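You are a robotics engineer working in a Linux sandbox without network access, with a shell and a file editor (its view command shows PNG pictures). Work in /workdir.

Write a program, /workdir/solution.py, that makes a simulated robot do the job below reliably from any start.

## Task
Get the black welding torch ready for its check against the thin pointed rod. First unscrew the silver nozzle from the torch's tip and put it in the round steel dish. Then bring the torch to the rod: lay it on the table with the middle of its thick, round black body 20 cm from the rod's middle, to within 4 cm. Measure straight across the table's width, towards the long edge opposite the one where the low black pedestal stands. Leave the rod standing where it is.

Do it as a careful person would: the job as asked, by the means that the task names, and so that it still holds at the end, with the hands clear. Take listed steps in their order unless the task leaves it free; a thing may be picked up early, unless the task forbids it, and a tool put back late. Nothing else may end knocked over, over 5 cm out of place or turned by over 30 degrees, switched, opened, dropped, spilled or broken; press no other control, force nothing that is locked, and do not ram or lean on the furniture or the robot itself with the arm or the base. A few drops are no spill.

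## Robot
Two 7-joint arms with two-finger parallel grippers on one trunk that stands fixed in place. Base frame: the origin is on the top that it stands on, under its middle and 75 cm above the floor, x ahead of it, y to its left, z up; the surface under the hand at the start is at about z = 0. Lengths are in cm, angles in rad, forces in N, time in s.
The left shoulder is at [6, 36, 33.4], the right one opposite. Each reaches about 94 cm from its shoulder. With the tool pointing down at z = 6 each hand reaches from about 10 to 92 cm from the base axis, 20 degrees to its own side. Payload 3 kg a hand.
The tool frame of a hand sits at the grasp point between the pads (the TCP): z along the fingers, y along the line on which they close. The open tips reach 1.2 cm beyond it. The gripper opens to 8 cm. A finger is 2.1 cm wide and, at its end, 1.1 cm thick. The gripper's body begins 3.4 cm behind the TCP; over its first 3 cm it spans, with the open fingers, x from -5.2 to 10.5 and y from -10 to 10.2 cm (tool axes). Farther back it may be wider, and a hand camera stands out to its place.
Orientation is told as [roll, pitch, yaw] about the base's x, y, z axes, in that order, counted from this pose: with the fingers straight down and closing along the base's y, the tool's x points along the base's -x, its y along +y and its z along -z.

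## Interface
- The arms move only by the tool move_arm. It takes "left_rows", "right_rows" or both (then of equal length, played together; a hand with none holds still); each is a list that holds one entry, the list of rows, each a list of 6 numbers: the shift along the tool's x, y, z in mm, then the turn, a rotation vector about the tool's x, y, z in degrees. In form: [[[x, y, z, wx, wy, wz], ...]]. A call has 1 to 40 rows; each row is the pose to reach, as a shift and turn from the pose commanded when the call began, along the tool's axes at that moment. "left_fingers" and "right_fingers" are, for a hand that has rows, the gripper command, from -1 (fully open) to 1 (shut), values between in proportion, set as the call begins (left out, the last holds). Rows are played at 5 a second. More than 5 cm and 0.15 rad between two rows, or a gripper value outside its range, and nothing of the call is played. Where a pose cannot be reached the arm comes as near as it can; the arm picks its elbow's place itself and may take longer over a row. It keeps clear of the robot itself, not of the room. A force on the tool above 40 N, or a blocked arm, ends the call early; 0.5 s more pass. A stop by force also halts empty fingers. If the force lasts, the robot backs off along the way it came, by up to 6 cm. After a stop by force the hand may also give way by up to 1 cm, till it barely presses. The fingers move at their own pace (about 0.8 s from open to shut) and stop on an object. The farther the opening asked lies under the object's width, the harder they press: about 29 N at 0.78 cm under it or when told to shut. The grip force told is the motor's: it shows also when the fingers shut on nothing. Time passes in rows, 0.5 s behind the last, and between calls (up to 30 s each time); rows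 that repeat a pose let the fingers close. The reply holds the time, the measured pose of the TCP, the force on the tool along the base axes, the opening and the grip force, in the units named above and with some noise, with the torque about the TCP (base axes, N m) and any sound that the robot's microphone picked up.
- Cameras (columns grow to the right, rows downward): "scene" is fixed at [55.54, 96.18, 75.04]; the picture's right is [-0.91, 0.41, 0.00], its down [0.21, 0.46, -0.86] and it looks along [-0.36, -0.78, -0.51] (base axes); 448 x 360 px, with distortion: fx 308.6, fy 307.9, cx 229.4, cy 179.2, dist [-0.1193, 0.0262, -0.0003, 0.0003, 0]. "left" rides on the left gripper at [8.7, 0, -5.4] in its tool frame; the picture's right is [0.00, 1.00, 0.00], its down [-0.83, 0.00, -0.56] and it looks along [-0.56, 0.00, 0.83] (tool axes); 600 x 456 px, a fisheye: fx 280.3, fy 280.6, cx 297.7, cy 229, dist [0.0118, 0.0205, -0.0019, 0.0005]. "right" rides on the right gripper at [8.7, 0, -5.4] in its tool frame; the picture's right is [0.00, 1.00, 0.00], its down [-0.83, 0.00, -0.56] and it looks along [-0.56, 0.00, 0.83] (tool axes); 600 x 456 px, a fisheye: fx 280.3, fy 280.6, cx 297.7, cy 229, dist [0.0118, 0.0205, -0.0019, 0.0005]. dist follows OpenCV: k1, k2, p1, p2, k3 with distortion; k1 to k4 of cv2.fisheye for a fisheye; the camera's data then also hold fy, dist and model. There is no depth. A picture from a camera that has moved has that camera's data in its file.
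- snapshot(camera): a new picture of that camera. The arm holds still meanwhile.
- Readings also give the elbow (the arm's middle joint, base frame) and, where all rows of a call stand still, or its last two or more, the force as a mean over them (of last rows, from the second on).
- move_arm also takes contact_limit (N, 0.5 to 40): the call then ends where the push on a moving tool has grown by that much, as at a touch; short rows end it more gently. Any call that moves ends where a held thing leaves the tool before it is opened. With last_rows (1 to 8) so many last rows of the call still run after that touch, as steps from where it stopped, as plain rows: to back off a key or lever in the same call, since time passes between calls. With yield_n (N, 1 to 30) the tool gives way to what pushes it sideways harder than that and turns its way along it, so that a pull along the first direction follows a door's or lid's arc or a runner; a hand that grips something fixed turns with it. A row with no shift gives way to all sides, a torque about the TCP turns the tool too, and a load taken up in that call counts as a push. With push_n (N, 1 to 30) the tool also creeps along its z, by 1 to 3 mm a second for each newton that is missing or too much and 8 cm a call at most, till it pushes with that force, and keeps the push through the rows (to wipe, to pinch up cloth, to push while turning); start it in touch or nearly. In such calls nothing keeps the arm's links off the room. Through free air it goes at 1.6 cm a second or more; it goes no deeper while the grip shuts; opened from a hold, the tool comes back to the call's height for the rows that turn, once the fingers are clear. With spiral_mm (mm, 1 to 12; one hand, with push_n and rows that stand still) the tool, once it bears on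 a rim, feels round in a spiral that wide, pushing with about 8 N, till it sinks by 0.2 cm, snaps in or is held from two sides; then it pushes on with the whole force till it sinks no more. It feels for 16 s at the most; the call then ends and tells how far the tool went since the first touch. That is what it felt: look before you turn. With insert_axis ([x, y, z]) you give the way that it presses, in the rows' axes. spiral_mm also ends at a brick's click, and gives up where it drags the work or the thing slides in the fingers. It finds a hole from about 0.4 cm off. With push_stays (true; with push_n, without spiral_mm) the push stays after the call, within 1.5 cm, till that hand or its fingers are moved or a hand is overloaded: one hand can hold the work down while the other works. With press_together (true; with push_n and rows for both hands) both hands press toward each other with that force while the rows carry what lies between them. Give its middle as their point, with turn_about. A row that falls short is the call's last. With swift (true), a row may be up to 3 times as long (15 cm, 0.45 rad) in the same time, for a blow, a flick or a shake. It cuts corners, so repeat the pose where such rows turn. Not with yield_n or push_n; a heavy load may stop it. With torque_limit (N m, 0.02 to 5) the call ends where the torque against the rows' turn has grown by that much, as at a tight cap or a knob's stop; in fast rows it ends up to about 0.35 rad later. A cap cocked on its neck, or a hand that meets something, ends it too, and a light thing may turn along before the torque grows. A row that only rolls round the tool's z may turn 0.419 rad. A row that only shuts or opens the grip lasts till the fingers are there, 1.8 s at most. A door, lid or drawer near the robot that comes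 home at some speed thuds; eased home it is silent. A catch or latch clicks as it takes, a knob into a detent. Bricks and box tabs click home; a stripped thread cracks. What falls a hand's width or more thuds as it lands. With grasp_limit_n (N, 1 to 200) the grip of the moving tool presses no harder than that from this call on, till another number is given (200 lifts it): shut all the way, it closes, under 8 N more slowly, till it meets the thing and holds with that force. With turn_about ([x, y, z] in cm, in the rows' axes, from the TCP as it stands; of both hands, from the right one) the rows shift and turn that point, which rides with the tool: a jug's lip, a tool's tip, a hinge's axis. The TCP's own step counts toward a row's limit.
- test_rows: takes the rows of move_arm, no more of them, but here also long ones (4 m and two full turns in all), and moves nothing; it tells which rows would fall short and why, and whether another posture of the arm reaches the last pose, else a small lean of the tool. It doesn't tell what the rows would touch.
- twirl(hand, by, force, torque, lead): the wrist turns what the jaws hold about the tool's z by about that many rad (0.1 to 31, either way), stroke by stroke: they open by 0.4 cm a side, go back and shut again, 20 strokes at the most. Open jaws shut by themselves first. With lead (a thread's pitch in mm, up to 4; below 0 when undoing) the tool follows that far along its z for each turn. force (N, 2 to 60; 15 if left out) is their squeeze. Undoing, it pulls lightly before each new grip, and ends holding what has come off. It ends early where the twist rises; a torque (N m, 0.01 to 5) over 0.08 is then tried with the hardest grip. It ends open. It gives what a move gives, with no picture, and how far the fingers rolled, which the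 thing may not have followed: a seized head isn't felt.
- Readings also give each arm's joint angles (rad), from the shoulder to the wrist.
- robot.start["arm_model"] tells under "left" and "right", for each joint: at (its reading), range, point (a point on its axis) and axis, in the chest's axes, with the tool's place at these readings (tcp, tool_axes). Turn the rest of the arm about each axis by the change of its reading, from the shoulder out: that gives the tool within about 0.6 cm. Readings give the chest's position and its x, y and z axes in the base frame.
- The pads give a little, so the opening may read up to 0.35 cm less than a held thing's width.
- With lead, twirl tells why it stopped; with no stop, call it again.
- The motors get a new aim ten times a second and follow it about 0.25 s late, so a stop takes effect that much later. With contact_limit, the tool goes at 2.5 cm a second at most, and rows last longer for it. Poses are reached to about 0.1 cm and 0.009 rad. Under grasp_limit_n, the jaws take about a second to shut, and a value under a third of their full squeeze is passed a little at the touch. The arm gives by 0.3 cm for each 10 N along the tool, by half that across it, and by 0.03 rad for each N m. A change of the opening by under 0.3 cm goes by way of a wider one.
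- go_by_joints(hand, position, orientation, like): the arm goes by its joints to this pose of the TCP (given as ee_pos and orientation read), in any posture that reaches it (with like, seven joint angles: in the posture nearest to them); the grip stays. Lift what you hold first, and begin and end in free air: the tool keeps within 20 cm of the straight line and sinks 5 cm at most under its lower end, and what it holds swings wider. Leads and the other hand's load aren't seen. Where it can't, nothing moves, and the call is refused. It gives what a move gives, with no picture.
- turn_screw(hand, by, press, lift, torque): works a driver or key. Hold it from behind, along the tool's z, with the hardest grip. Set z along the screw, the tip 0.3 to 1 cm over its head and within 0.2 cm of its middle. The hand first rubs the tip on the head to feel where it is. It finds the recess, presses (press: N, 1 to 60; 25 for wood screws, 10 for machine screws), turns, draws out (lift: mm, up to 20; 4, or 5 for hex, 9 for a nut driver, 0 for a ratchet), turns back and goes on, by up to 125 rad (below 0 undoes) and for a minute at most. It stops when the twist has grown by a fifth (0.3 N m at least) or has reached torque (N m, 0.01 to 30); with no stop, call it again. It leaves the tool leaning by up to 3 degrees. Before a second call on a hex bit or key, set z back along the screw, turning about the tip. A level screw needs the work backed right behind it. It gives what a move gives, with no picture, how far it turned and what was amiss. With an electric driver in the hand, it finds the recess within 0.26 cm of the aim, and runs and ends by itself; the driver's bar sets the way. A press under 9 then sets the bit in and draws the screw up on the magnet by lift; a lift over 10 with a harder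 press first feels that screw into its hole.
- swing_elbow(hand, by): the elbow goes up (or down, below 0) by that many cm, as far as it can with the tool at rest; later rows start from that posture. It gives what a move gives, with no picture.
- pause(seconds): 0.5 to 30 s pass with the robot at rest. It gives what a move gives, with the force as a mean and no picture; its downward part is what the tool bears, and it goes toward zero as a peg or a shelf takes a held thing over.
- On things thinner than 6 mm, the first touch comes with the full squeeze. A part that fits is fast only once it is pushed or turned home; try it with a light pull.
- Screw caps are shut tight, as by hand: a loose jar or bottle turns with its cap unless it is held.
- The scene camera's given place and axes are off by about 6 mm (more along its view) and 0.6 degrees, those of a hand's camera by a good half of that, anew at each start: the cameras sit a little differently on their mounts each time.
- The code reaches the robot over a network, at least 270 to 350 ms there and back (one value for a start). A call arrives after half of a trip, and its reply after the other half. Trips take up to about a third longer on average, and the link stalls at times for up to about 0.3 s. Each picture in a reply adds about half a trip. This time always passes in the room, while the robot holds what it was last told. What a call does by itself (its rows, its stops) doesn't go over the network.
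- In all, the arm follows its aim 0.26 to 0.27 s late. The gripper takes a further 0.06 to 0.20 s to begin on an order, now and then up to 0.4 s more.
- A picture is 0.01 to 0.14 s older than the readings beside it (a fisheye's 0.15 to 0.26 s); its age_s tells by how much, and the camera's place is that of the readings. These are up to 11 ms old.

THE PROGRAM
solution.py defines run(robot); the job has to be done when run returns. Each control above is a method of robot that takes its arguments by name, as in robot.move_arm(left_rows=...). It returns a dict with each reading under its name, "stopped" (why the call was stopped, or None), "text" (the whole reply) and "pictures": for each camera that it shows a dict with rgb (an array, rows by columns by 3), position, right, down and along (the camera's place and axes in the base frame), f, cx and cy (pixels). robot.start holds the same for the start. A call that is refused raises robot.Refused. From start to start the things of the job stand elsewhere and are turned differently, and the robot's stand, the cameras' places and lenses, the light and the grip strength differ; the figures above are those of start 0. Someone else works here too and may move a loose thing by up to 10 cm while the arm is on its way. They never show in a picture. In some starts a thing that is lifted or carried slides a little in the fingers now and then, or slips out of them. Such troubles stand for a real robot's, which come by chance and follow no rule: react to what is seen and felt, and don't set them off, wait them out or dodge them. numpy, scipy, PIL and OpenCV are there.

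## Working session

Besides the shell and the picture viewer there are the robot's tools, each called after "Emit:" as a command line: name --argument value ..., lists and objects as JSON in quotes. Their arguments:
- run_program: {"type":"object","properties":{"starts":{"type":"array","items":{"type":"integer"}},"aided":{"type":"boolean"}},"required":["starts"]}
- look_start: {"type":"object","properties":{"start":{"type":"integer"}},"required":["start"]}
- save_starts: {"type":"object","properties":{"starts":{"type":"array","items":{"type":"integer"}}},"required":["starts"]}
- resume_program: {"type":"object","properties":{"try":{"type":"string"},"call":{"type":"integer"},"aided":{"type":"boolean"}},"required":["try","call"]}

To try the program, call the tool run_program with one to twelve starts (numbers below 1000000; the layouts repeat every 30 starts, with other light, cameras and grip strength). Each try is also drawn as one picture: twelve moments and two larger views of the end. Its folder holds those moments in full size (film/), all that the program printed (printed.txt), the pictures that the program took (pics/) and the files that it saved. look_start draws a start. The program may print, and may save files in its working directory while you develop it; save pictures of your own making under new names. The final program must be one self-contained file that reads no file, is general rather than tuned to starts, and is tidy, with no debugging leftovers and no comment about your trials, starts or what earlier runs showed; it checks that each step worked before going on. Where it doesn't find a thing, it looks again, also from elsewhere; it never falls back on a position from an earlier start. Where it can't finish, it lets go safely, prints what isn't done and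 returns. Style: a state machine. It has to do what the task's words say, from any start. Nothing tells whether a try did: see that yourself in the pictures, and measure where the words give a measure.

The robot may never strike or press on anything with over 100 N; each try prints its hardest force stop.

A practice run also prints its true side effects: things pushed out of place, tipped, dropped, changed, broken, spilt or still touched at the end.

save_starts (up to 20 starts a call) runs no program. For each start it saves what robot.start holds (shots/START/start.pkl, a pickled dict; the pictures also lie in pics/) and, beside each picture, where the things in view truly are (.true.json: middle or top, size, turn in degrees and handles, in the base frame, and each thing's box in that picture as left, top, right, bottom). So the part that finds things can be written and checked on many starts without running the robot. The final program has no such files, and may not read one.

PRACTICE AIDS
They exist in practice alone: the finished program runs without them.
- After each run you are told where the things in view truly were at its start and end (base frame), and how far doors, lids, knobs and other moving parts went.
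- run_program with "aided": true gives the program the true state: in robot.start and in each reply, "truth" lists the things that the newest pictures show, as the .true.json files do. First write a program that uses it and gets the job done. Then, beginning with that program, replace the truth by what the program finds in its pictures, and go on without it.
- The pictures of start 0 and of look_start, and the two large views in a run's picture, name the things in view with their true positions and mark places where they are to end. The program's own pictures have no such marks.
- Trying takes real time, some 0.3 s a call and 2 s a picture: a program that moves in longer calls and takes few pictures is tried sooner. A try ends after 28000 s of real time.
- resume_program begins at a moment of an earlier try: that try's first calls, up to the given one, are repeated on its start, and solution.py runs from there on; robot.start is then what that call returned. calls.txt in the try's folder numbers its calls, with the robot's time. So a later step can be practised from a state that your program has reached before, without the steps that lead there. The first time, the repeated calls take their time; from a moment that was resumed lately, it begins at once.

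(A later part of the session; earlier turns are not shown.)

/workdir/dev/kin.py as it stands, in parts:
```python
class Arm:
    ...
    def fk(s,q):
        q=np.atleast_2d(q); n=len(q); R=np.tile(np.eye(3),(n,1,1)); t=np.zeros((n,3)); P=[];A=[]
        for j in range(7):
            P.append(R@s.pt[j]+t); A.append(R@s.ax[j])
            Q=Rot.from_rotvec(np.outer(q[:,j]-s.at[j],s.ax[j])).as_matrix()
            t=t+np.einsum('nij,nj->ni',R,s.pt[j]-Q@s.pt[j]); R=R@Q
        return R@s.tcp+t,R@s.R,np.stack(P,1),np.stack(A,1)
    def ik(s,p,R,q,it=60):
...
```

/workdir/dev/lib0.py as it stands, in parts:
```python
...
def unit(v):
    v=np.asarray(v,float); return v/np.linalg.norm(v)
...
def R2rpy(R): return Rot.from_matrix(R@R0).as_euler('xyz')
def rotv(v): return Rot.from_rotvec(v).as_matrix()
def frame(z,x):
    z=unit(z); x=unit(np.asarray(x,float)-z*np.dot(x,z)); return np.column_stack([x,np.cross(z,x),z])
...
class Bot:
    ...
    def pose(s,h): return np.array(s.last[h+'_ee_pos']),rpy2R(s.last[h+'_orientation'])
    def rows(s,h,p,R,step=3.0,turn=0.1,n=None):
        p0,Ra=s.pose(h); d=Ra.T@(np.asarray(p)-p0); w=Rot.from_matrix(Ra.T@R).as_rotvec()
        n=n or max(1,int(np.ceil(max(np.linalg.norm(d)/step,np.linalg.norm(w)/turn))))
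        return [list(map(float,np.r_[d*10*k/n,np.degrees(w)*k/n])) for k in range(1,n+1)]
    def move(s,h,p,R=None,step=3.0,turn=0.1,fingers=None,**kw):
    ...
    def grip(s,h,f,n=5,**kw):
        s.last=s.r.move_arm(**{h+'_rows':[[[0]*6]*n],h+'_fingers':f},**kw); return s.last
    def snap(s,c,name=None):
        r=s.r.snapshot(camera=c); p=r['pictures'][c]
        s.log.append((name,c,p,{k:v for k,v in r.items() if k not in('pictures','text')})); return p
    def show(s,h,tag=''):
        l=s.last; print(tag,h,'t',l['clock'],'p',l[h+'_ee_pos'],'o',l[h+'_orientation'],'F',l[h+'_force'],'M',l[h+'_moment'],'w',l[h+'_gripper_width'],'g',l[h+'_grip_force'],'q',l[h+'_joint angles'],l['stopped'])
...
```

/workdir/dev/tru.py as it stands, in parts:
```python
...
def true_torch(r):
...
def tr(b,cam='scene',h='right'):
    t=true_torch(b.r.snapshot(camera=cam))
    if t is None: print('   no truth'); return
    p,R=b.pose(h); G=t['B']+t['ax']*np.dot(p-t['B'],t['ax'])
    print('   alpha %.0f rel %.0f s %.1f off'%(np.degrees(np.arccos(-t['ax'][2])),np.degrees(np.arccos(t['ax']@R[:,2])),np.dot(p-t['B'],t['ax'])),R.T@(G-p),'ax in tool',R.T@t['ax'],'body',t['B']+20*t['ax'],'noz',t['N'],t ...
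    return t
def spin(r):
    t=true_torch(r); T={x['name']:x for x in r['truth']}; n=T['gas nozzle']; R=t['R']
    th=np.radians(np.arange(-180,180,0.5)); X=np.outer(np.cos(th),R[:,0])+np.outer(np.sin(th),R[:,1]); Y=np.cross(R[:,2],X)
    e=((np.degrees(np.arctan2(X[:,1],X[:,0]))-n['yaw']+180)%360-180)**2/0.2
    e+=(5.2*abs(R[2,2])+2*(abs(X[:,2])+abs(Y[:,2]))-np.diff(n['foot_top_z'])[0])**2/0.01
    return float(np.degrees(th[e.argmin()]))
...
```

Emit:
resume_program --try "runs/021_start1" --call 6 --aided true

```text
start 1: the program ran to its end; ended at 233 s after 145 calls; force stops 0; side effects: torch is still touched; picture: runs/034_start1/film.png
truly, at the start (base frame, cm): welding torch middle [51.9, -21.4, 3.9], turned -19.0 degrees; gas nozzle middle [47.4, -5.9, 1.1], turned -19.0 degrees; steel parts dish middle [48.1, 40.1, 2.1], turned -72.0 degrees; welding table top top [30.0, 15.0, 0.0], turned -90.0 degrees; contact tip middle [50.6, 40.9, 1.7], turned 33.0 degrees; contact tip middle [49.0, 40.4, 1.7], turned 28.0 degrees; contact tip middle [47.3, 39.8, 1.7], turned 23.0 degrees; contact tip middle [45.7, 39.3, 1.7], turned 18.0 degrees
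truly, at the end (base frame, cm): welding torch middle [52.3, -24.1, 8.5], turned -19.0 degrees; gas nozzle middle [47.4, -8.9, 12.5], turned -17.0 degrees; steel parts dish middle [48.1, 40.1, 2.1], turned -72.0 degrees; welding table top top [30.0, 15.0, 0.0], turned -90.0 degrees; thin pointed rod middle [34.0, 7.8, 6.9], turned -78.0 degrees
z 0 ck 0.06 pt 0 T 3 12 8 19 35 35 32 31 35 34 w 1.93 M [-0.36 -0.26 -0.48] F [ 1.7   0.33 -1.5 ] spin 2 [ 0.06 -0.08 -0.04]
z 0 ck -0.06 pt 0 T 5 7 7 3 26 35 8 2 5 0 w 1.98 M [-0.    0.01  0.35] F [-1.66  0.14 -0.77] spin 0 [-0.03  0.1   0.11]
z 0 ck 0 pt 0.14 T 11 8 11 11 9 0 14 6 14 9 w 1.89 M [-0.08  0.05  0.09] F [ 2.05 -1.34  0.79] spin 0 [-0.1  -0.06  0.06]
z 0 ck 0.06 pt 0.14 T 8 4 8 9 1 0 -1 12 7 1 w 1.94 M [-0.06 -0.05 -0.35] F [ 1.15  1.51 -0.9 ] spin 0 [0.15 0.03 0.1 ]
z 0 ck -0.06 pt 0.14 T 5 9 2 8 2 3 7 6 8 2 w 1.94 M [0.02 0.05 0.33] F [-2.99 -0.17 -1.08] spin 0 [-0.04  0.02  0.12]
z 0 ck 0.15 pt 0 T 6 6 9 8 30 42 35 37 36 36 w 2.15 M [-0.42 -0.36 -0.39] F [ 0.57  0.76 -2.81] spin 3 [ 0.02 -0.08 -0.03]
z 0 ck -0.15 pt 0 T 1 3 5 7 21 39 39 39 39 40 w 2.16 M [-0.46  0.39  0.39] F [-0.24 -1.73 -0.71] spin 3 [-0.04 -0.03 -0.01]
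z -1.23 ck 0.06 pt 0 T 1 8 3 12 7 19 15 25 16 27 w 1.97 M [-0.28 -0.19 -0.33] F [ 2.79 -0.86  0.13] spin 6 [ 0.03 -0.04 -1.19]
z -1.23 ck -0.06 pt 0 T 0 3 7 12 5 28 35 32 36 30 w 1.95 M [-0.31  0.14  0.35] F [-0.24 -1.87  0.55] spin 6 [-0.02  0.04 -1.19]
z 0 ck 0 pt 0 T 8 8 5 8 -6 40 36 36 32 31 w 1.88 M [-0.32 -0.04 -0.07] F [ 1.45 -0.95 -0.56] spin 7 [-0.01 -0.01  0.07]
```

```bash
cd /workdir; cat > dev/e21.py <<'E'
def run(robot):
    b=Bot(robot); g='left'; h='right'
    b.last=robot.pause(seconds=0.5)
    t=true_torch(robot.snapshot(camera='scene')); n0=t['R'][:,2]
    R=frame(unit(np.array([0,0,-1.])+n0*n0[2]),n0)
    b.move(g,t['N']-R[:,2]*8,R,fingers=-0.3); b.grip(g,-0.3,1,grasp_limit_n=21)
    def look():
        r=robot.snapshot(camera=g); T={x['name']:x for x in r['truth']}; return true_torch(r),spin(r),T['welding torch'],T['gas nozzle']
    t=look()[0]
    for z,ck,pt in [(0,0.12,0)]:
        N=t['N']; n0=t['R'][:,2]; R=rotv(n0*-0.1)@frame(unit(np.array([0,0,-1.])+n0*n0[2]),n0)@rotv([0,-pt,0])@rotv([0,0,ck]); off=np.array([0,0,z]); out=[]
        b.move(g,N-R@off,R,step=1); b.grip(g,1,6); R1=b.pose(g)[1]; a=R1.T@n0
        for d in [1]*9+[-1]*7:
            l=b.last=robot.move_arm(left_rows=[[[0,0,0,*(a*d*2*j)] for j in (1,2,2,2)]],turn_about=list(map(float,off))); p,R2=b.pose(g)
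            M=np.array(l['left_moment'])+np.cross((p-N)/100,l['left_force']); t,s,T,Z=look()
            print('%.1f'%np.degrees(Rot.from_matrix(R2@R1.T).as_rotvec()@n0),'T %d'%(-100*(M@n0)),'w',l['left_gripper_width'],l['left_grip_force'],R2.T@M,R2.T@(t['N']-p),'spin',round(s),T['centre'],T['yaw'],T['tilt'],Z['yaw'],Z['tilt'],Z['foot_top_z'])
E
cat dev/lib0.py dev/tru.py dev/e21.py > solution.py
```

```text
(no output)
```

Emit:
resume_program --try "runs/021_start1" --call 6 --aided true

```text
start 1: the program ran to its end; ended at 61 s after 39 calls; force stops 0; side effects: torch is still touched; torch/cap is still touched; picture: runs/035_start1/film.png
truly, at the start (base frame, cm): welding torch middle [51.9, -21.4, 3.9], turned -19.0 degrees; gas nozzle middle [47.4, -5.9, 1.1], turned -19.0 degrees; steel parts dish middle [48.1, 40.1, 2.1], turned -72.0 degrees; welding table top top [30.0, 15.0, 0.0], turned -90.0 degrees; contact tip middle [50.6, 40.9, 1.7], turned 33.0 degrees; contact tip middle [49.0, 40.4, 1.7], turned 28.0 degrees; contact tip middle [47.3, 39.8, 1.7], turned 23.0 degrees; contact tip middle [45.7, 39.3, 1.7], turned 18.0 degrees
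truly, at the end (base frame, cm): welding torch middle [52.4, -24.2, 8.6], turned -20.0 degrees; gas nozzle middle [47.7, -9.0, 12.8], turned -20.0 degrees; steel parts dish middle [48.1, 40.1, 2.1], turned -72.0 degrees; welding table top top [30.0, 15.0, 0.0], turned -90.0 degrees; thin pointed rod middle [34.0, 7.8, 6.9], turned -78.0 degrees
4.2 T 6 w 2.05 18.7 [-0.08 -0.1  -0.43] [ 0.11  0.03 -0.07] spin 0 [52.4, -24.1, 8.6] -20.0 72 -20.0 72 [11.0, 14.5]
8.0 T 7 w 2.06 18.4 [-0.1  -0.13 -0.41] [ 0.12  0.04 -0.02] spin 0 [52.4, -24.1, 8.6] -20.0 72 -20.0 72 [11.0, 14.5]
11.5 T 36 w 2.05 18.8 [-0.41 -0.38 -0.34] [ 0.09 -0.05  0.01] spin 2 [52.4, -24.1, 8.6] -20.0 72 -19.0 72 [11.0, 14.6]
11.5 T 35 w 2.05 18.9 [-0.4  -0.37 -0.35] [ 0.08 -0.05 -0.  ] spin 2 [52.4, -24.1, 8.6] -20.0 72 -19.0 72 [11.0, 14.5]
11.5 T 38 w 2.05 19.2 [-0.43 -0.36 -0.36] [ 0.08 -0.05 -0.  ] spin 2 [52.4, -24.1, 8.6] -20.0 72 -19.0 72 [11.0, 14.5]
11.5 T 39 w 2.05 18.1 [-0.45 -0.36 -0.39] [ 0.08 -0.05 -0.  ] spin 2 [52.4, -24.1, 8.6] -20.0 72 -19.0 72 [11.0, 14.5]
11.5 T 36 w 2.05 18.6 [-0.4  -0.34 -0.31] [ 0.08 -0.05 -0.  ] spin 2 [52.4, -24.1, 8.6] -20.0 72 -19.0 72 [11.0, 14.5]
11.5 T 35 w 2.05 18.2 [-0.4  -0.34 -0.33] [ 0.08 -0.05 -0.  ] spin 2 [52.4, -24.1, 8.6] -20.0 72 -19.0 72 [11.0, 14.5]
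11.5 T 35 w 2.05 18.6 [-0.39 -0.36 -0.33] [ 0.08 -0.05 -0.  ] spin 2 [52.4, -24.1, 8.6] -20.0 72 -19.0 72 [11.0, 14.5]
8.3 T -4 w 2.06 18.3 [ 0.05  0.07 -0.45] [ 0.01 -0.01 -0.02] spin 2 [52.4, -24.1, 8.5] -20.0 72 -19.0 72 [10.9, 14.4]
5.0 T -23 w 2.06 18.9 [ 0.27  0.26 -0.5 ] [ 0.08 -0.05  0.02] spin 2 [52.4, -24.1, 8.5] -20.0 72 -19.0 72 [10.9, 14.4]
0.4 T -4 w 2.05 18.5 [ 0.04  0.01 -0.5 ] [ 0.1   0.03 -0.1 ] spin 0 [52.4, -24.1, 8.6] -20.0 72 -20.0 72 [11.0, 14.5]
-3.8 T -11 w 2.05 18.9 [ 0.12  0.11 -0.41] [ 0.1  -0.03 -0.13] spin 0 [52.4, -24.2, 8.6] -20.0 72 -20.0 72 [11.1, 14.6]
-6.3 T -4 w 2.06 18.7 [ 0.06  0.11 -0.46] [ 0.11  0.04 -0.14] spin 0 [52.4, -24.2, 8.6] -20.0 72 -20.0 72 [11.1, 14.6]
-6.3 T -7 w 2.06 18.0 [ 0.08  0.1  -0.46] [ 0.11  0.03 -0.14] spin 0 [52.4, -24.2, 8.6] -20.0 72 -20.0 72 [11.1, 14.6]
-6.3 T -2 w 2.06 18.7 [ 0.04  0.06 -0.43] [ 0.11  0.03 -0.13] spin 0 [52.4, -24.2, 8.6] -20.0 72 -20.0 72 [11.1, 14.6]
```

```bash
cd /workdir; cat > dev/k1.py <<'E'
exec(open('dev/lib0.py').read()); exec(open('dev/kin.py').read()); exec(open('dev/tru.py').read())
import json,glob
S=pickle.load(open('shots/1/start.pkl','rb')); A={h:Arm(S['arm_model'][h]) for h in('left','right')}
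print(A['left'].pt, A['left'].tcp)
for s in range(30):
    T={}
    for f in glob.glob(f'shots/{s}/pics/*.true.json'):
        for t in json.load(open(f))['things']: T[t['name']]=t
    g=lambda k:np.array(T[k]['centre'][:2]) if k in T else np.array([np.nan]*2)
    print(s,g('gas nozzle'),'rod',g('thin pointed rod'),'d %.0f'%np.linalg.norm(g('gas nozzle')-g('thin pointed rod')),'dish',g('steel parts dish'),'d %.0f'%np.linalg.norm(g('steel parts dish')-g('thin pointed rod')),T.get('welding table top',{}).get('top'))
E
python dev/k1.py
```

```text
[[ 6.   36.   33.4 ]
 [ 6.   36.   33.4 ]
 [10.66 35.17 64.65]
 [18.54 33.06 63.41]
 [55.62 23.14 55.08]
 [55.62 23.14 55.08]
 [64.11 20.84 44.38]] [64.11 20.84 34.38]
0 [34.1  4.6] rod [nan nan] d nan dish [20.8 23.2] d nan [7.1, 7.1, 0.0]
1 [47.4 -5.9] rod [nan nan] d nan dish [48.1 40.1] d nan [30.0, 15.0, 0.0]
2 [ 47.4 -10.9] rod [nan nan] d nan dish [49.1 41.7] d nan [30.0, 10.0, 0.0]
3 [ 47.4 -10.9] rod [ 30.4 -13.8] d 17 dish [57.5  9.4] d 36 [30.0, 10.0, 0.0]
4 [ 47.4 -10.9] rod [31.5 -5.4] d 17 dish [28.6 25.9] d 31 [30.0, 10.0, 0.0]
5 [47.4 -5.9] rod [29.7  2.1] d 19 dish [57.5  8.6] d 29 [30.0, 15.0, 0.0]
6 [ 47.4 -10.9] rod [31.1  4.1] d 22 dish [43.  18.5] d 19 [30.0, 10.0, 0.0]
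7 [ 47.4 -10.9] rod [37.5  3. ] d 17 dish [55.3 32.3] d 34 None
8 [47.4 -5.9] rod [ 31.  -11.7] d 17 dish [42.9 43. ] d 56 [30.0, 15.0, 0.0]
9 [ 47.4 -10.9] rod [nan nan] d nan dish [60.2  2.4] d nan [30.0, 10.0, 0.0]
10 [ 47.4 -15.9] rod [39.9 -1.8] d 16 dish [40.3 37.4] d 39 [30.0, 5.0, 0.0]
11 [ 47.4 -15.9] rod [37.6 -1.1] d 18 dish [50.8 13.8] d 20 [30.0, 5.0, 0.0]
12 [ 42.4 -10.9] rod [ 25.8 -13.5] d 17 dish [56.  31.8] d 54 [25.0, 10.0, 0.0]
13 [47.4 -5.9] rod [32.4 22. ] d 32 dish [54.  33.3] d 24 [30.0, 15.0, 0.0]
14 [ 47.4 -10.9] rod [34.1 -2.2] d 16 dish [52.1 45.6] d 51 [30.0, 10.0, 0.0]
15 [47.4 -5.9] rod [47.3 11.8] d 18 dish [55.4 22.9] d 14 [30.0, 15.0, 0.0]
16 [ 47.4 -15.9] rod [40.2 -8.2] d 11 dish [28.5 28.7] d 39 [30.0, 5.0, 0.0]
17 [ 47.4 -10.9] rod [31.6 -4.6] d 17 dish [45.4 12.5] d 22 [30.0, 10.0, 0.0]
18 [ 47.4 -10.9] rod [30.  -3.4] d 19 dish [38.3 34.1] d 38 [30.0, 10.0, 0.0]
19 [ 47.4 -10.9] rod [41.8  6. ] d 18 dish [56.7 11.9] d 16 [30.0, 10.0, 0.0]
20 [ 47.4 -10.9] rod [39.1  2.9] d 16 dish [44.3 37.2] d 35 [30.0, 10.0, 0.0]
21 [ 47.4 -10.9] rod [39.1  3.7] d 17 dish [59.5 38.5] d 40 [30.0, 10.0, 0.0]
22 [42.4 -5.9] rod [nan nan] d nan dish [43.8 23.9] d nan [25.0, 15.0, 0.0]
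23 [47.4 -5.9] rod [41.8  9.3] d 16 dish [52.6 44.2] d 37 [30.0, 15.0, 0.0]
24 [47.4 -5.9] rod [44.2 11. ] d 17 dish [41.7 41.3] d 30 [30.0, 15.0, 0.0]
25 [ 47.4 -10.9] rod [47.7  5. ] d 16 dish [56.  44.9] d 41 [30.0, 10.0, 0.0]
26 [ 47.4 -10.9] rod [28.8  6.1] d 25 dish [49.2 33.1] d 34 [30.0, 10.0, 0.0]
27 [ 47.4 -15.9] rod [35.4 -7.8] d 14 dish [42.5 14.2] d 23 [30.0, 5.0, 0.0]
28 [47.4 -5.9] rod [nan nan] d nan dish [59.  38.2] d nan [30.0, 15.0, 0.0]
29 [42.4 -5.9] rod [nan nan] d nan dish [40.5 42.1] d nan [25.0, 15.0, 0.0]
```

```bash
cd /workdir; cat > dev/k2.py <<'E'
exec(open('dev/lib0.py').read()); exec(open('dev/kin.py').read())
S=pickle.load(open('shots/1/start.pkl','rb')); A={h:Arm(S['arm_model'][h]) for h in('left','right')}
Z=np.array([0,0,1.])
def spheres(arm,q):
    p,R,P,Ax=arm.fk(q); out=[]; rad=[]
    for a,b_,r in((P[:,1],P[:,2],7),(P[:,3],P[:,4],6.5)):
        for u in np.linspace(0,1,6): out.append(a+(b_-a)*u); rad.append(r)
    for loc,r in(((0,0,-21),6),((0,0,-27),5),((0,0,-14),5),((0,7,-7),3.5),((0,-7,-7),3.5),((0,0,-7),5),((8,0,-6.5),3.5),((0,0,-1),2.5)):
        out.append(p+R@np.array(loc,float)); rad.append(r)
    return np.stack(out,1),np.array(rad)
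def clear(ql,qr):
    a,ra=spheres(A['left'],ql); b,rb=spheres(A['right'],qr)
    return (np.linalg.norm(a[:,:,None]-b[:,None],axis=-1)-ra[:,None]-rb).min((1,2)),(a[...,2]-ra).min(1)
def follow(arm,poses,q):
    m=9
    for p,R in poses:
        q,e,mm=arm.ik(p,R,q,it=25); m=np.minimum(m,np.where(e<0.01,mm,-1))
    return q,m
if __name__=='__main__':
  rng=np.random.default_rng(0)
  for N0 in (np.array([47.4,-15.9,1.1]),):
    n=unit([0.33,0.94,-0.03]); B=N0-7.6*n; ax=unit([0.342,-0.922,0.183]); hx=unit([ax[0],ax[1],0]); C=B+20*ax; G=B+12.5*ax
    Rg=frame(hx*np.sin(.5)-Z*np.cos(.5),hx); q0,e,m=A['right'].ik(G,Rg,A['right'].at); print('grasp',q0,m)
    for al in (0,20,40):
      for ga in (-30,0,30,60,90):
        def T(al,ga):
            Q=rotv(Z*np.radians(ga))@rotv(np.cross(Z,hx)*np.radians(100.5-al)); a=np.radians(al)
            c=C.copy(); c[2]=max(4.9,6.5*np.cos(a)+4.4*np.sin(a)); return c,Q
        poses=[]
        for u in np.linspace(0,1,8):
            c,Q=T(100.5+(al-100.5)*u,ga*u); poses.append((c+Q@(G-C),Q@Rg))
        qr,mr=follow(A['right'],poses,q0); N=c+Q@(N0-C); nn=Q@n
        seeds=np.vstack([A['left'].at,A['left'].at+rng.normal(size=(11,7))*[.6,.3,.6,.4,1.2,.6,1]])
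        q,e,m=A['left'].ik(N,frame(-nn,Z),seeds); 
        m=np.minimum(q-A['left'].rng[:,0],A['left'].rng[:,1]-q)[:,:6].min(1); ok=(e<0.01); cl,low=clear(q,qr); k=np.argmax(np.where(ok,np.minimum(m,0.5)+cl/100,-9))
        res=[]
        for sx in (1,-1):
          for ps in range(-120,121,30):
            R=rotv(nn*np.radians(ps))@frame(unit(-Z+nn*nn[2]),sx*nn); ms=[];cs=[];lows=[]
            qq,e,mm=A['left'].ik(N,rotv(-nn*0.35)@R,seeds,it=40); mm=np.where(e<0.01,mm,-1); c1,l1=clear(qq,qr)
            q2,m2=follow(A['left'],[(N,R),(N,rotv(nn*0.35)@R)],qq); c2,l2=clear(q2,qr)
            sc=np.minimum(np.minimum(mm,m2),np.minimum(np.minimum(c1,c2)/25,(np.minimum(l1,l2)-10)/20)); j=sc.argmax(); res.append((round(sc[j],2),sx,ps,round(min(mm[j],m2[j]),2),round(min(c1[j],c2[j])),round(min(l1[j],l2[j])),qq[j].round(1).tolist()))
        res.sort(reverse=True)
        print('al',al,'ga',ga,'mr %.2f'%mr[0],'N',N.round(),'n',nn,'| axial m %.2f cl %.0f'%(m[k]*ok[k],cl[k]),'|',*[tuple(map(float,r[:6])) for r in res[:2]],res[0][6])
E
time python dev/k2.py
```

```text
grasp [[ 0.14  0.37 -0.06  2.5  -1.31  0.48 -0.6 ]] [0.54]
al 0 ga -30 mr 0.46 N [ 56. -43.  32.] n [ 0.61 -0.22  0.76] | axial m 0.00 cl 15 | (-1.0, 1.0, 120.0, -1.0, 11.0, 19.0) (-1.0, 1.0, 90.0, -1.0, 3.0, 13.0) [1.2, 1.3, -0.1, 0.3, -0.4, 2.9, -0.9]
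al 0 ga 0 mr 0.43 N [ 57. -41.  32.] n [0.64 0.12 0.76] | axial m 0.00 cl 13 | (0.32, -1.0, -60.0, 0.47, 8.0, 23.0) (0.27, -1.0, -90.0, 0.48, 7.0, 21.0) [0.8, 1.1, 0.6, 0.7, 1.7, 0.1, -1.6]
al 0 ga 30 mr 0.40 N [ 55. -38.  32.] n [0.49 0.42 0.76] | axial m 0.00 cl 13 | (0.13, 1.0, -60.0, 0.46, 3.0, 25.0) (0.13, -1.0, -60.0, 0.24, 3.0, 20.0) [0.9, 0.9, 0.2, 1.1, -2.4, 0.4, -0.1]
al 0 ga 60 mr 0.37 N [ 53. -37.  32.] n [0.22 0.61 0.76] | axial m 0.35 cl 4 | (0.11, 1.0, -120.0, 0.36, 3.0, 14.0) (0.11, -1.0, -120.0, 0.32, 3.0, 14.0) [1.7, 1.4, -1.2, 1.3, -2.5, 1.0, 1.2]
al 0 ga 90 mr 0.34 N [ 51. -37.  32.] n [-0.12  0.64  0.76] | axial m 0.00 cl -2 | (-0.2, 1.0, -120.0, 0.49, -5.0, 14.0) (-1.0, 1.0, 120.0, -1.0, -4.0, 14.0) [1.4, 0.9, -0.5, 1.4, -2.4, 1.2, 0.2]
al 20 ga -30 mr 0.47 N [ 58. -34.  32.] n [0.66 0.05 0.75] | axial m 0.00 cl 12 | (0.43, 1.0, -90.0, 0.54, 11.0, 21.0) (0.34, -1.0, -90.0, 0.69, 9.0, 21.0) [0.4, 1.1, 0.7, 1.0, 1.6, 0.9, 1.5]
al 20 ga 0 mr 0.43 N [ 53. -32.  32.] n [0.54 0.37 0.75] | axial m 0.00 cl 12 | (0.13, 1.0, -120.0, 0.13, 8.0, 14.0) (0.11, -1.0, -120.0, 0.11, 7.0, 14.0) [0.2, 1.2, 1.0, 1.3, 1.7, 1.0, 1.0]
al 20 ga 30 mr 0.39 N [ 49. -33.  32.] n [0.29 0.59 0.75] | axial m 0.65 cl 8 | (0.22, 1.0, -90.0, 0.22, 5.0, 21.0) (0.18, 1.0, -120.0, 0.26, 8.0, 14.0) [1.3, 0.6, -0.3, 1.7, -2.6, 0.9, 0.5]
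al 20 ga 60 mr 0.36 N [ 45. -35.  32.] n [-0.05  0.66  0.75] | axial m 0.92 cl 3 | (0.03, 1.0, -120.0, 0.57, 1.0, 14.0) (0.03, -1.0, -120.0, 0.29, 1.0, 14.0) [1.8, 0.9, -0.8, 1.6, -2.3, 1.2, 0.4]
al 20 ga 90 mr 0.33 N [ 42. -40.  32.] n [-0.37  0.54  0.75] | axial m 0.87 cl -4 | (-0.18, 1.0, 120.0, 0.32, -5.0, 14.0) (-0.19, -1.0, 120.0, 0.16, -5.0, 14.0) [0.7, 1.4, 0.7, 0.4, 1.0, 1.4, 0.7]
al 40 ga -30 mr 0.48 N [ 59. -27.  28.] n [0.7  0.29 0.65] | axial m 0.00 cl 12 | (0.12, 1.0, -30.0, 0.73, 3.0, 24.0) (0.12, -1.0, -30.0, 0.34, 3.0, 23.0) [0.7, 0.7, 0.1, 1.4, -1.8, 0.2, -0.6]
al 40 ga 0 mr 0.43 N [ 51. -25.  28.] n [0.46 0.6  0.65] | axial m 1.04 cl 10 | (0.15, 1.0, -60.0, 0.45, 4.0, 20.0) (0.15, -1.0, -90.0, 0.15, 7.0, 16.0) [1.0, 0.5, 0.1, 1.8, -2.4, 0.7, 0.3]
al 40 ga 30 mr 0.38 N [ 43. -28.  28.] n [0.1  0.75 0.65] | axial m 1.10 cl 7 | (0.03, 1.0, -60.0, 0.86, 1.0, 20.0) (0.03, -1.0, -60.0, 0.09, 1.0, 20.0) [0.8, 0.7, 0.6, 1.7, -1.9, 1.5, -0.1]
al 40 ga 60 mr 0.33 N [ 37. -34.  28.] n [-0.29  0.7   0.65] | axial m 0.80 cl 3 | (-0.13, 1.0, 120.0, 0.55, 1.0, 7.0) (-0.13, -1.0, 120.0, 0.37, -1.0, 7.0) [0.6, 1.2, 0.6, 1.0, 1.1, 1.6, 0.3]
al 40 ga 90 mr 0.30 N [ 35. -42.  28.] n [-0.6   0.46  0.65] | axial m 0.89 cl -2 | (-0.13, 1.0, 120.0, 0.45, 0.0, 7.0) (-0.13, -1.0, 120.0, 0.02, -1.0, 7.0) [0.7, 1.0, 0.5, 1.2, 1.6, 1.0, -0.0]
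real	0m8.215s
user	0m8.367s
sys	0m0.036s
```

```bash
cd /workdir; cat > dev/k3.py <<'E'
exec(open('dev/k2.py').read().split("if __name__")[0])
rng=np.random.default_rng(0); N0=np.array([47.4,-10.9,1.1])
n=unit([0.33,0.94,-0.03]); B=N0-7.6*n; ax=unit([0.342,-0.922,0.183]); hx=unit([ax[0],ax[1],0]); C=B+20*ax; G=B+12.5*ax
Rg=frame(hx*np.sin(.5)-Z*np.cos(.5),hx); q0,e,m=A['right'].ik(G,Rg,A['right'].at)
seeds=np.vstack([A['left'].at,A['left'].at+rng.normal(size=(19,7))*[.6,.3,.6,.4,1.2,.6,1]])
for spot in ((50,-15),(50,-25),(44,-20)):
  for ga in (-60,-40,-20,0,20):
    poses=[]
    for u in np.linspace(0,1,8):
        al=100.5*(1-u); Q=rotv(Z*np.radians(ga*u))@rotv(np.cross(Z,hx)*np.radians(100.5-al)); a=np.radians(al)
        c=C+(np.array([*spot,0])-C)*u; c[2]=max(4.9,6.5*np.cos(a)+4.4*np.sin(a)); poses.append((c+Q@(G-C),Q@Rg))
    qr,mr=follow(A['right'],poses,q0); N=c+Q@(N0-C); nn=Q@n; res=[]
    for sx in (1,):
      for ps in range(-150,1,15):
        R=rotv(nn*np.radians(ps))@frame(unit(-Z+nn*nn[2]),sx*nn)
        qq,e,mm=A['left'].ik(N,rotv(-nn*0.55)@R,seeds,it=40); mm=np.where(e<0.01,mm,-1); c1,l1=clear(qq,qr)
        q2,m2=follow(A['left'],[(N,rotv(nn*a)@R) for a in (-0.28,0,0.28,0.55)],qq); c2,l2=clear(q2,qr)
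        sc=np.minimum(np.minimum(mm,m2),np.minimum(np.minimum(c1,c2)/25,(np.minimum(l1,l2)-10)/20)); j=sc.argmax(); res.append((round(sc[j],2),ps,round(min(mm[j],m2[j]),2),round(min(c1[j],c2[j])),round(min(l1[j],l2[j])),qq[j].round(1).tolist(),q2[j].round(1).tolist()))
    res.sort(reverse=True)
    print(spot,'ga',ga,'mr %.2f'%mr[0],qr[0].round(1),'n',nn,*[tuple(map(float,r[:5])) for r in res[:2]],res[0][5],res[0][6])
E
time python dev/k3.py
```

```text
(50, -15) ga -60 mr 0.40 [-0.6  0.3  0.8  2.6  2.4  0.9 -3.1] n [ 0.42 -0.49  0.76] (0.29, -60.0, 0.29, 8.0, 24.0) (0.21, -45.0, 0.21, 5.0, 25.0) [0.6, 0.9, -0.1, 1.1, 1.5, 1.9, 1.8] [1.1, 0.3, -0.3, 1.8, 1.5, 0.6, 1.7]
(50, -15) ga -40 mr 0.51 [-1.   0.7  1.2  2.5  1.8  0.5 -3. ] n [ 0.56 -0.32  0.76] (0.32, -75.0, 0.39, 8.0, 22.0) (0.26, -60.0, 0.26, 8.0, 24.0) [0.4, 0.9, 0.2, 1.3, 1.5, 1.8, 1.7] [0.6, 0.3, 0.2, 1.9, 1.6, 0.5, 1.7]
(50, -15) ga -20 mr 0.49 [-1.   0.7  1.1  2.4  1.1  0.7 -2.6] n [ 0.64 -0.11  0.76] (0.35, -60.0, 0.4, 9.0, 24.0) (0.32, -75.0, 0.59, 8.0, 22.0) [-0.2, 0.7, 1.0, 1.8, 1.5, 0.9, 1.5] [0.9, 0.4, 0.0, 1.7, 2.2, -0.2, 1.4]
(50, -15) ga 0 mr 0.47 [-0.9  0.8  1.   2.3  0.7  1.  -2.4] n [0.64 0.12 0.76] (0.23, -60.0, 0.23, 10.0, 24.0) (0.22, -45.0, 0.22, 7.0, 25.0) [0.7, 0.3, -0.0, 2.0, 2.2, 1.1, 1.3] [1.5, 0.6, -0.6, 1.6, 2.4, -0.3, 1.6]
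(50, -15) ga 20 mr 0.45 [-0.7  0.9  0.9  2.   0.4  1.3 -2.3] n [0.56 0.33 0.76] (0.22, -30.0, 0.22, 6.0, 26.0) (0.17, -15.0, 0.21, 4.0, 26.0) [0.0, 0.3, 0.8, 2.0, -2.6, 0.4, 0.0] [0.5, 0.5, 0.6, 1.6, -1.2, 1.4, -1.1]
(50, -25) ga -60 mr 0.36 [-1.1  0.3  1.   2.7  2.1  0.9 -3. ] n [ 0.42 -0.49  0.76] (0.02, -15.0, 0.26, 1.0, 26.0) (0.02, -30.0, 0.02, 3.0, 25.0) [-0.1, 1.5, 1.5, 1.5, -0.8, 0.6, -3.4] [0.5, 0.6, 0.6, 1.5, -1.5, 0.6, -1.9]
(50, -25) ga -40 mr 0.47 [-1.2  0.5  1.   2.6  1.5  0.8 -2.8] n [ 0.56 -0.32  0.76] (0.21, -75.0, 0.21, 8.0, 22.0) (0.13, -30.0, 0.21, 3.0, 26.0) [0.6, 1.1, 0.1, 0.9, 1.6, 1.7, 1.9] [0.8, 0.5, 0.1, 1.6, 1.5, 0.4, 1.9]
(50, -25) ga -20 mr 0.47 [-1.1  0.6  0.9  2.4  1.   1.  -2.6] n [ 0.64 -0.11  0.76] (0.32, -75.0, 0.41, 8.0, 22.0) (0.25, -90.0, 0.45, 6.0, 18.0) [0.4, 0.8, 0.4, 1.4, 1.7, 1.3, 1.6] [0.6, 0.7, 0.6, 1.4, 2.1, -0.2, 1.3]
(50, -25) ga 0 mr 0.44 [-1.   0.7  0.9  2.2  0.6  1.2 -2.4] n [0.64 0.12 0.76] (0.2, -30.0, 0.32, 5.0, 26.0) (0.2, -75.0, 0.2, 8.0, 22.0) [-0.2, 1.1, 1.3, 1.6, -2.5, 0.3, -1.0] [0.6, 0.7, 0.7, 1.3, -1.4, 1.3, -1.4]
(50, -25) ga 20 mr 0.42 [-0.9  0.8  0.8  2.   0.3  1.4 -2.4] n [0.56 0.33 0.76] (0.17, -30.0, 0.46, 4.0, 26.0) (0.01, -135.0, 0.44, 4.0, 10.0) [0.7, 0.4, 0.2, 1.7, -2.4, 0.3, -0.1] [1.0, 0.8, 0.1, 1.1, -0.9, 1.5, -1.3]
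(44, -20) ga -60 mr 0.18 [-0.9  0.1  1.   2.9  2.3  1.  -3. ] n [ 0.42 -0.49  0.76] (0.3, -60.0, 0.3, 8.0, 24.0) (0.2, -75.0, 0.2, 8.0, 22.0) [0.7, 0.8, -0.1, 1.3, 1.5, 1.8, 1.7] [1.1, 0.3, -0.2, 1.9, 1.5, 0.5, 1.8]
(44, -20) ga -40 mr 0.30 [-0.9  0.2  0.9  2.7  1.8  1.  -2.9] n [ 0.56 -0.32  0.76] (0.32, -75.0, 0.44, 8.0, 22.0) (0.26, -60.0, 0.26, 7.0, 24.0) [0.5, 0.8, 0.2, 1.4, 1.5, 1.7, 1.6] [0.6, 0.3, 0.4, 1.9, 1.7, 0.3, 1.6]
(44, -20) ga -20 mr 0.41 [-1.   0.4  0.9  2.6  1.3  1.  -2.8] n [ 0.64 -0.11  0.76] (0.32, -75.0, 0.45, 8.0, 22.0) (0.3, -60.0, 0.36, 7.0, 24.0) [0.1, 0.7, 0.6, 1.8, 1.6, 1.2, 1.4] [0.9, 0.3, 0.1, 1.8, 2.4, 0.1, 1.2]
(44, -20) ga 0 mr 0.40 [-0.9  0.5  0.9  2.4  0.8  1.1 -2.6] n [0.64 0.12 0.76] (0.19, -105.0, 0.21, 5.0, 15.0) (0.15, -30.0, 0.22, 4.0, 26.0) [0.1, 0.8, 0.6, 1.7, 1.7, 1.6, 1.2] [0.1, 0.4, 0.8, 2.0, 2.7, 0.4, 0.8]
(44, -20) ga 20 mr 0.38 [-0.9  0.7  0.9  2.2  0.5  1.3 -2.5] n [0.56 0.33 0.76] (0.16, -30.0, 0.41, 4.0, 26.0) (0.02, -15.0, 0.99, 0.0, 26.0) [0.4, 0.2, 0.5, 2.0, -2.5, 0.5, -0.0] [0.8, 0.5, 0.4, 1.5, -1.1, 1.5, -1.1]
real	0m8.523s
user	0m8.564s
sys	0m0.060s
```

```bash
cd /workdir; cat > dev/up.py <<'E'
Z=np.array([0,0,1.])
def path(b,h,poses,**kw):
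    p0,R0_=b.pose(h); rows=[]; pa,Ra=p0,R0_
    for p,R in poses:
        w=Rot.from_matrix(Ra.T@R).as_rotvec(); n=max(1,int(np.ceil(max(np.linalg.norm(p-pa)/1.2,np.linalg.norm(w)/0.07))))
        for k in range(1,n+1):
            rows.append(list(map(float,np.r_[R0_.T@(pa+(p-pa)*k/n-p0)*10,np.degrees(Rot.from_matrix(R0_.T@Ra@rotv(w*k/n)).as_rotvec())])))
        pa,Ra=p,R
    b.last=b.r.move_arm(**{h+'_rows':[rows]},**kw)
    if b.last['stopped']: print('STOP',b.last['stopped'])
def upright(b,robot,s=12.5,ga=-30):
    h='right'; t=true_torch(robot.start); B,ax=t['B'],t['ax']; hx=unit([ax[0],ax[1],0])
    Rg=frame(hx*np.sin(.5)-Z*np.cos(.5),hx); G=B+ax*s; C=B+20*ax
    b.move(h,G-Rg[:,2]*10,Rg,fingers=-0.6); b.move(h,G,Rg,step=1); b.grip(h,1,8)
    spot=B+hx*6+np.cross(Z,hx)*3
    def P(al,u):
        Q=rotv(Z*np.radians(ga*u))@rotv(np.cross(Z,hx)*np.radians(100.5-al)); a=np.radians(al)
        c=C+hx*1.5*min(1,(100.5-al)/30)*(1-u)+(spot-C)*u; c[2]=max(4.9,6.5*np.cos(a)+4.4*np.sin(a))-0.2+1.2*(al<25)
        return c+Q@(G-C),Q@Rg
    for grp in ([(85,0),(70,0),(55,0)],[(40,0),(28,0),(15,0.1)],[(5,0.5),(0,1)]):
        path(b,h,[P(*x) for x in grp]); tr(b); b.show(h)
    p,R=b.pose(h); b.move(h,p-Z*3,R,step=0.3,contact_limit=12); b.show(h); return tr(b)
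E
cat > dev/e22.py <<'E'
def run(robot):
    b=Bot(robot); g='left'
    t=upright(b,robot); n=t['R'][:,2]; R=rotv(n*np.radians(-70))@frame(unit(-Z+n*n[2]),n)
    b.last=robot.go_by_joints(hand=g,position=list(map(float,t['N']-R[:,2]*9)),orientation=list(map(float,R2rpy(R))),like=[0.4,0.7,0.3,1.6,1.6,1.0,1.6]); b.show(g)
    b.snap('left'); b.snap('right'); b.snap('scene')
E
cat dev/lib0.py dev/tru.py dev/up.py dev/e22.py > solution.py
```

```text
(no output)
```

Emit:
run_program --starts '[2]' --aided true

```text
start 2: the program ran to its end; ended at 30 s after 15 calls; force stops 0; side effects: torch is still touched; picture: runs/036_start2/film.png
truly, at the start (base frame, cm): welding torch middle [51.9, -26.4, 3.9], turned -19.0 degrees; gas nozzle middle [47.4, -10.9, 1.1], turned -19.0 degrees; steel parts dish middle [49.1, 41.7, 2.1], turned 82.0 degrees; welding table top top [30.0, 10.0, 0.0], turned -90.0 degrees; contact tip middle [51.6, 41.4, 1.7], turned 172.0 degrees; contact tip middle [49.9, 41.6, 1.7], turned 177.0 degrees; contact tip middle [48.2, 41.8, 1.7], turned -178.0 degrees; contact tip middle [46.5, 42.0, 1.7], turned -173.0 degrees
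truly, at the end (base frame, cm): welding torch middle [53.1, -23.9, 15.2], turned -14.0 degrees; gas nozzle middle [54.1, -26.2, 31.4], turned -14.0 degrees; steel parts dish middle [49.1, 41.7, 2.1], turned 82.0 degrees; welding table top top [30.0, 10.0, 0.0], turned -90.0 degrees; thin pointed rod middle [33.1, -3.0, 6.9], turned -78.0 degrees
   alpha 51 rel 68 s 12.5 off [-0.05  0.24  0.14] ax in tool [ 0.93 -0.02  0.37] body [ 51.97 -37.59   6.77] noz [ 49.2 -17.6  23.6] [0.39 0.72 0.58] c0.00
 right t 13.9 p [50.07, -32.14, 11.55] o [0.0, -0.297, 1.923] F [1.1, -1.3, -8.4] M [0.06, 0.05, 0.0] w 3.64 g 21.1 q [-0.764, 0.215, 0.766, 2.522, 0.237, 0.583, -2.129] None
   alpha 1 rel 57 s 12.5 off [ 0.01  0.33 -0.03] ax in tool [0.84 0.02 0.55] body [ 50.99 -34.76   8.06] noz [ 56.2 -33.9  33.8] [0.65 0.09 0.76] c0.00
 right t 17.5 p [51.4, -34.57, 15.56] o [-0.002, -0.989, 1.873] F [-0.3, 0.2, -12.6] M [0.0, 0.07, 0.02] w 3.64 g 20.8 q [-1.023, 0.463, 0.78, 2.232, 0.548, 1.194, -2.449] None
   alpha 9 rel 63 s 12.4 off [-0.04  0.28  0.07] ax in tool [0.89 0.01 0.46] body [ 49.64 -21.42   7.48] noz [ 53.9 -27.   32.8] [ 0.6  -0.33  0.73] c0.00
 right t 21.2 p [49.8, -22.71, 15.0] o [0.009, -1.249, 1.392] F [-0.3, 0.0, -13.1] M [-0.1, 0.06, -0.03] w 3.64 g 21.3 q [-1.122, 0.492, 1.045, 2.525, 1.306, 0.869, -2.69] None
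STOP stopped in row 8 (right hand): the force on the tool changed by as much as was asked; the commanded pose now lies on the row's line, as far along as the tool got
short right 1.39 0.002
 right t 24.2 p [49.86, -22.61, 13.39] o [0.005, -1.25, 1.396] F [0.1, 0.1, -11.3] M [-0.07, 0.02, -0.01] w 3.64 g 21.3 q [-1.084, 0.55, 1.005, 2.51, 1.295, 0.834, -2.719] stopped in row 8 (right hand): the force on the tool changed by as much as was asked; the commanded pose now lies on the row's line, as far along as the tool got
   alpha 7 rel 65 s 12.4 off [-0.05  0.23  0.11] ax in tool [0.91 0.01 0.42] body [ 49.72 -21.58   5.9 ] noz [ 54.1 -26.2  31.4] [ 0.6  -0.3   0.74] c0.00
 left t 27.9 p [55.93, -17.61, 33.42] o [1.224, 0.838, 2.674] F [0.4, 0.0, 0.0] M [-0.03, 0.06, 0.04] w 7.99 g 0.1 q [0.272, 0.485, 0.428, 1.735, 1.477, 0.96, 1.7] None
```

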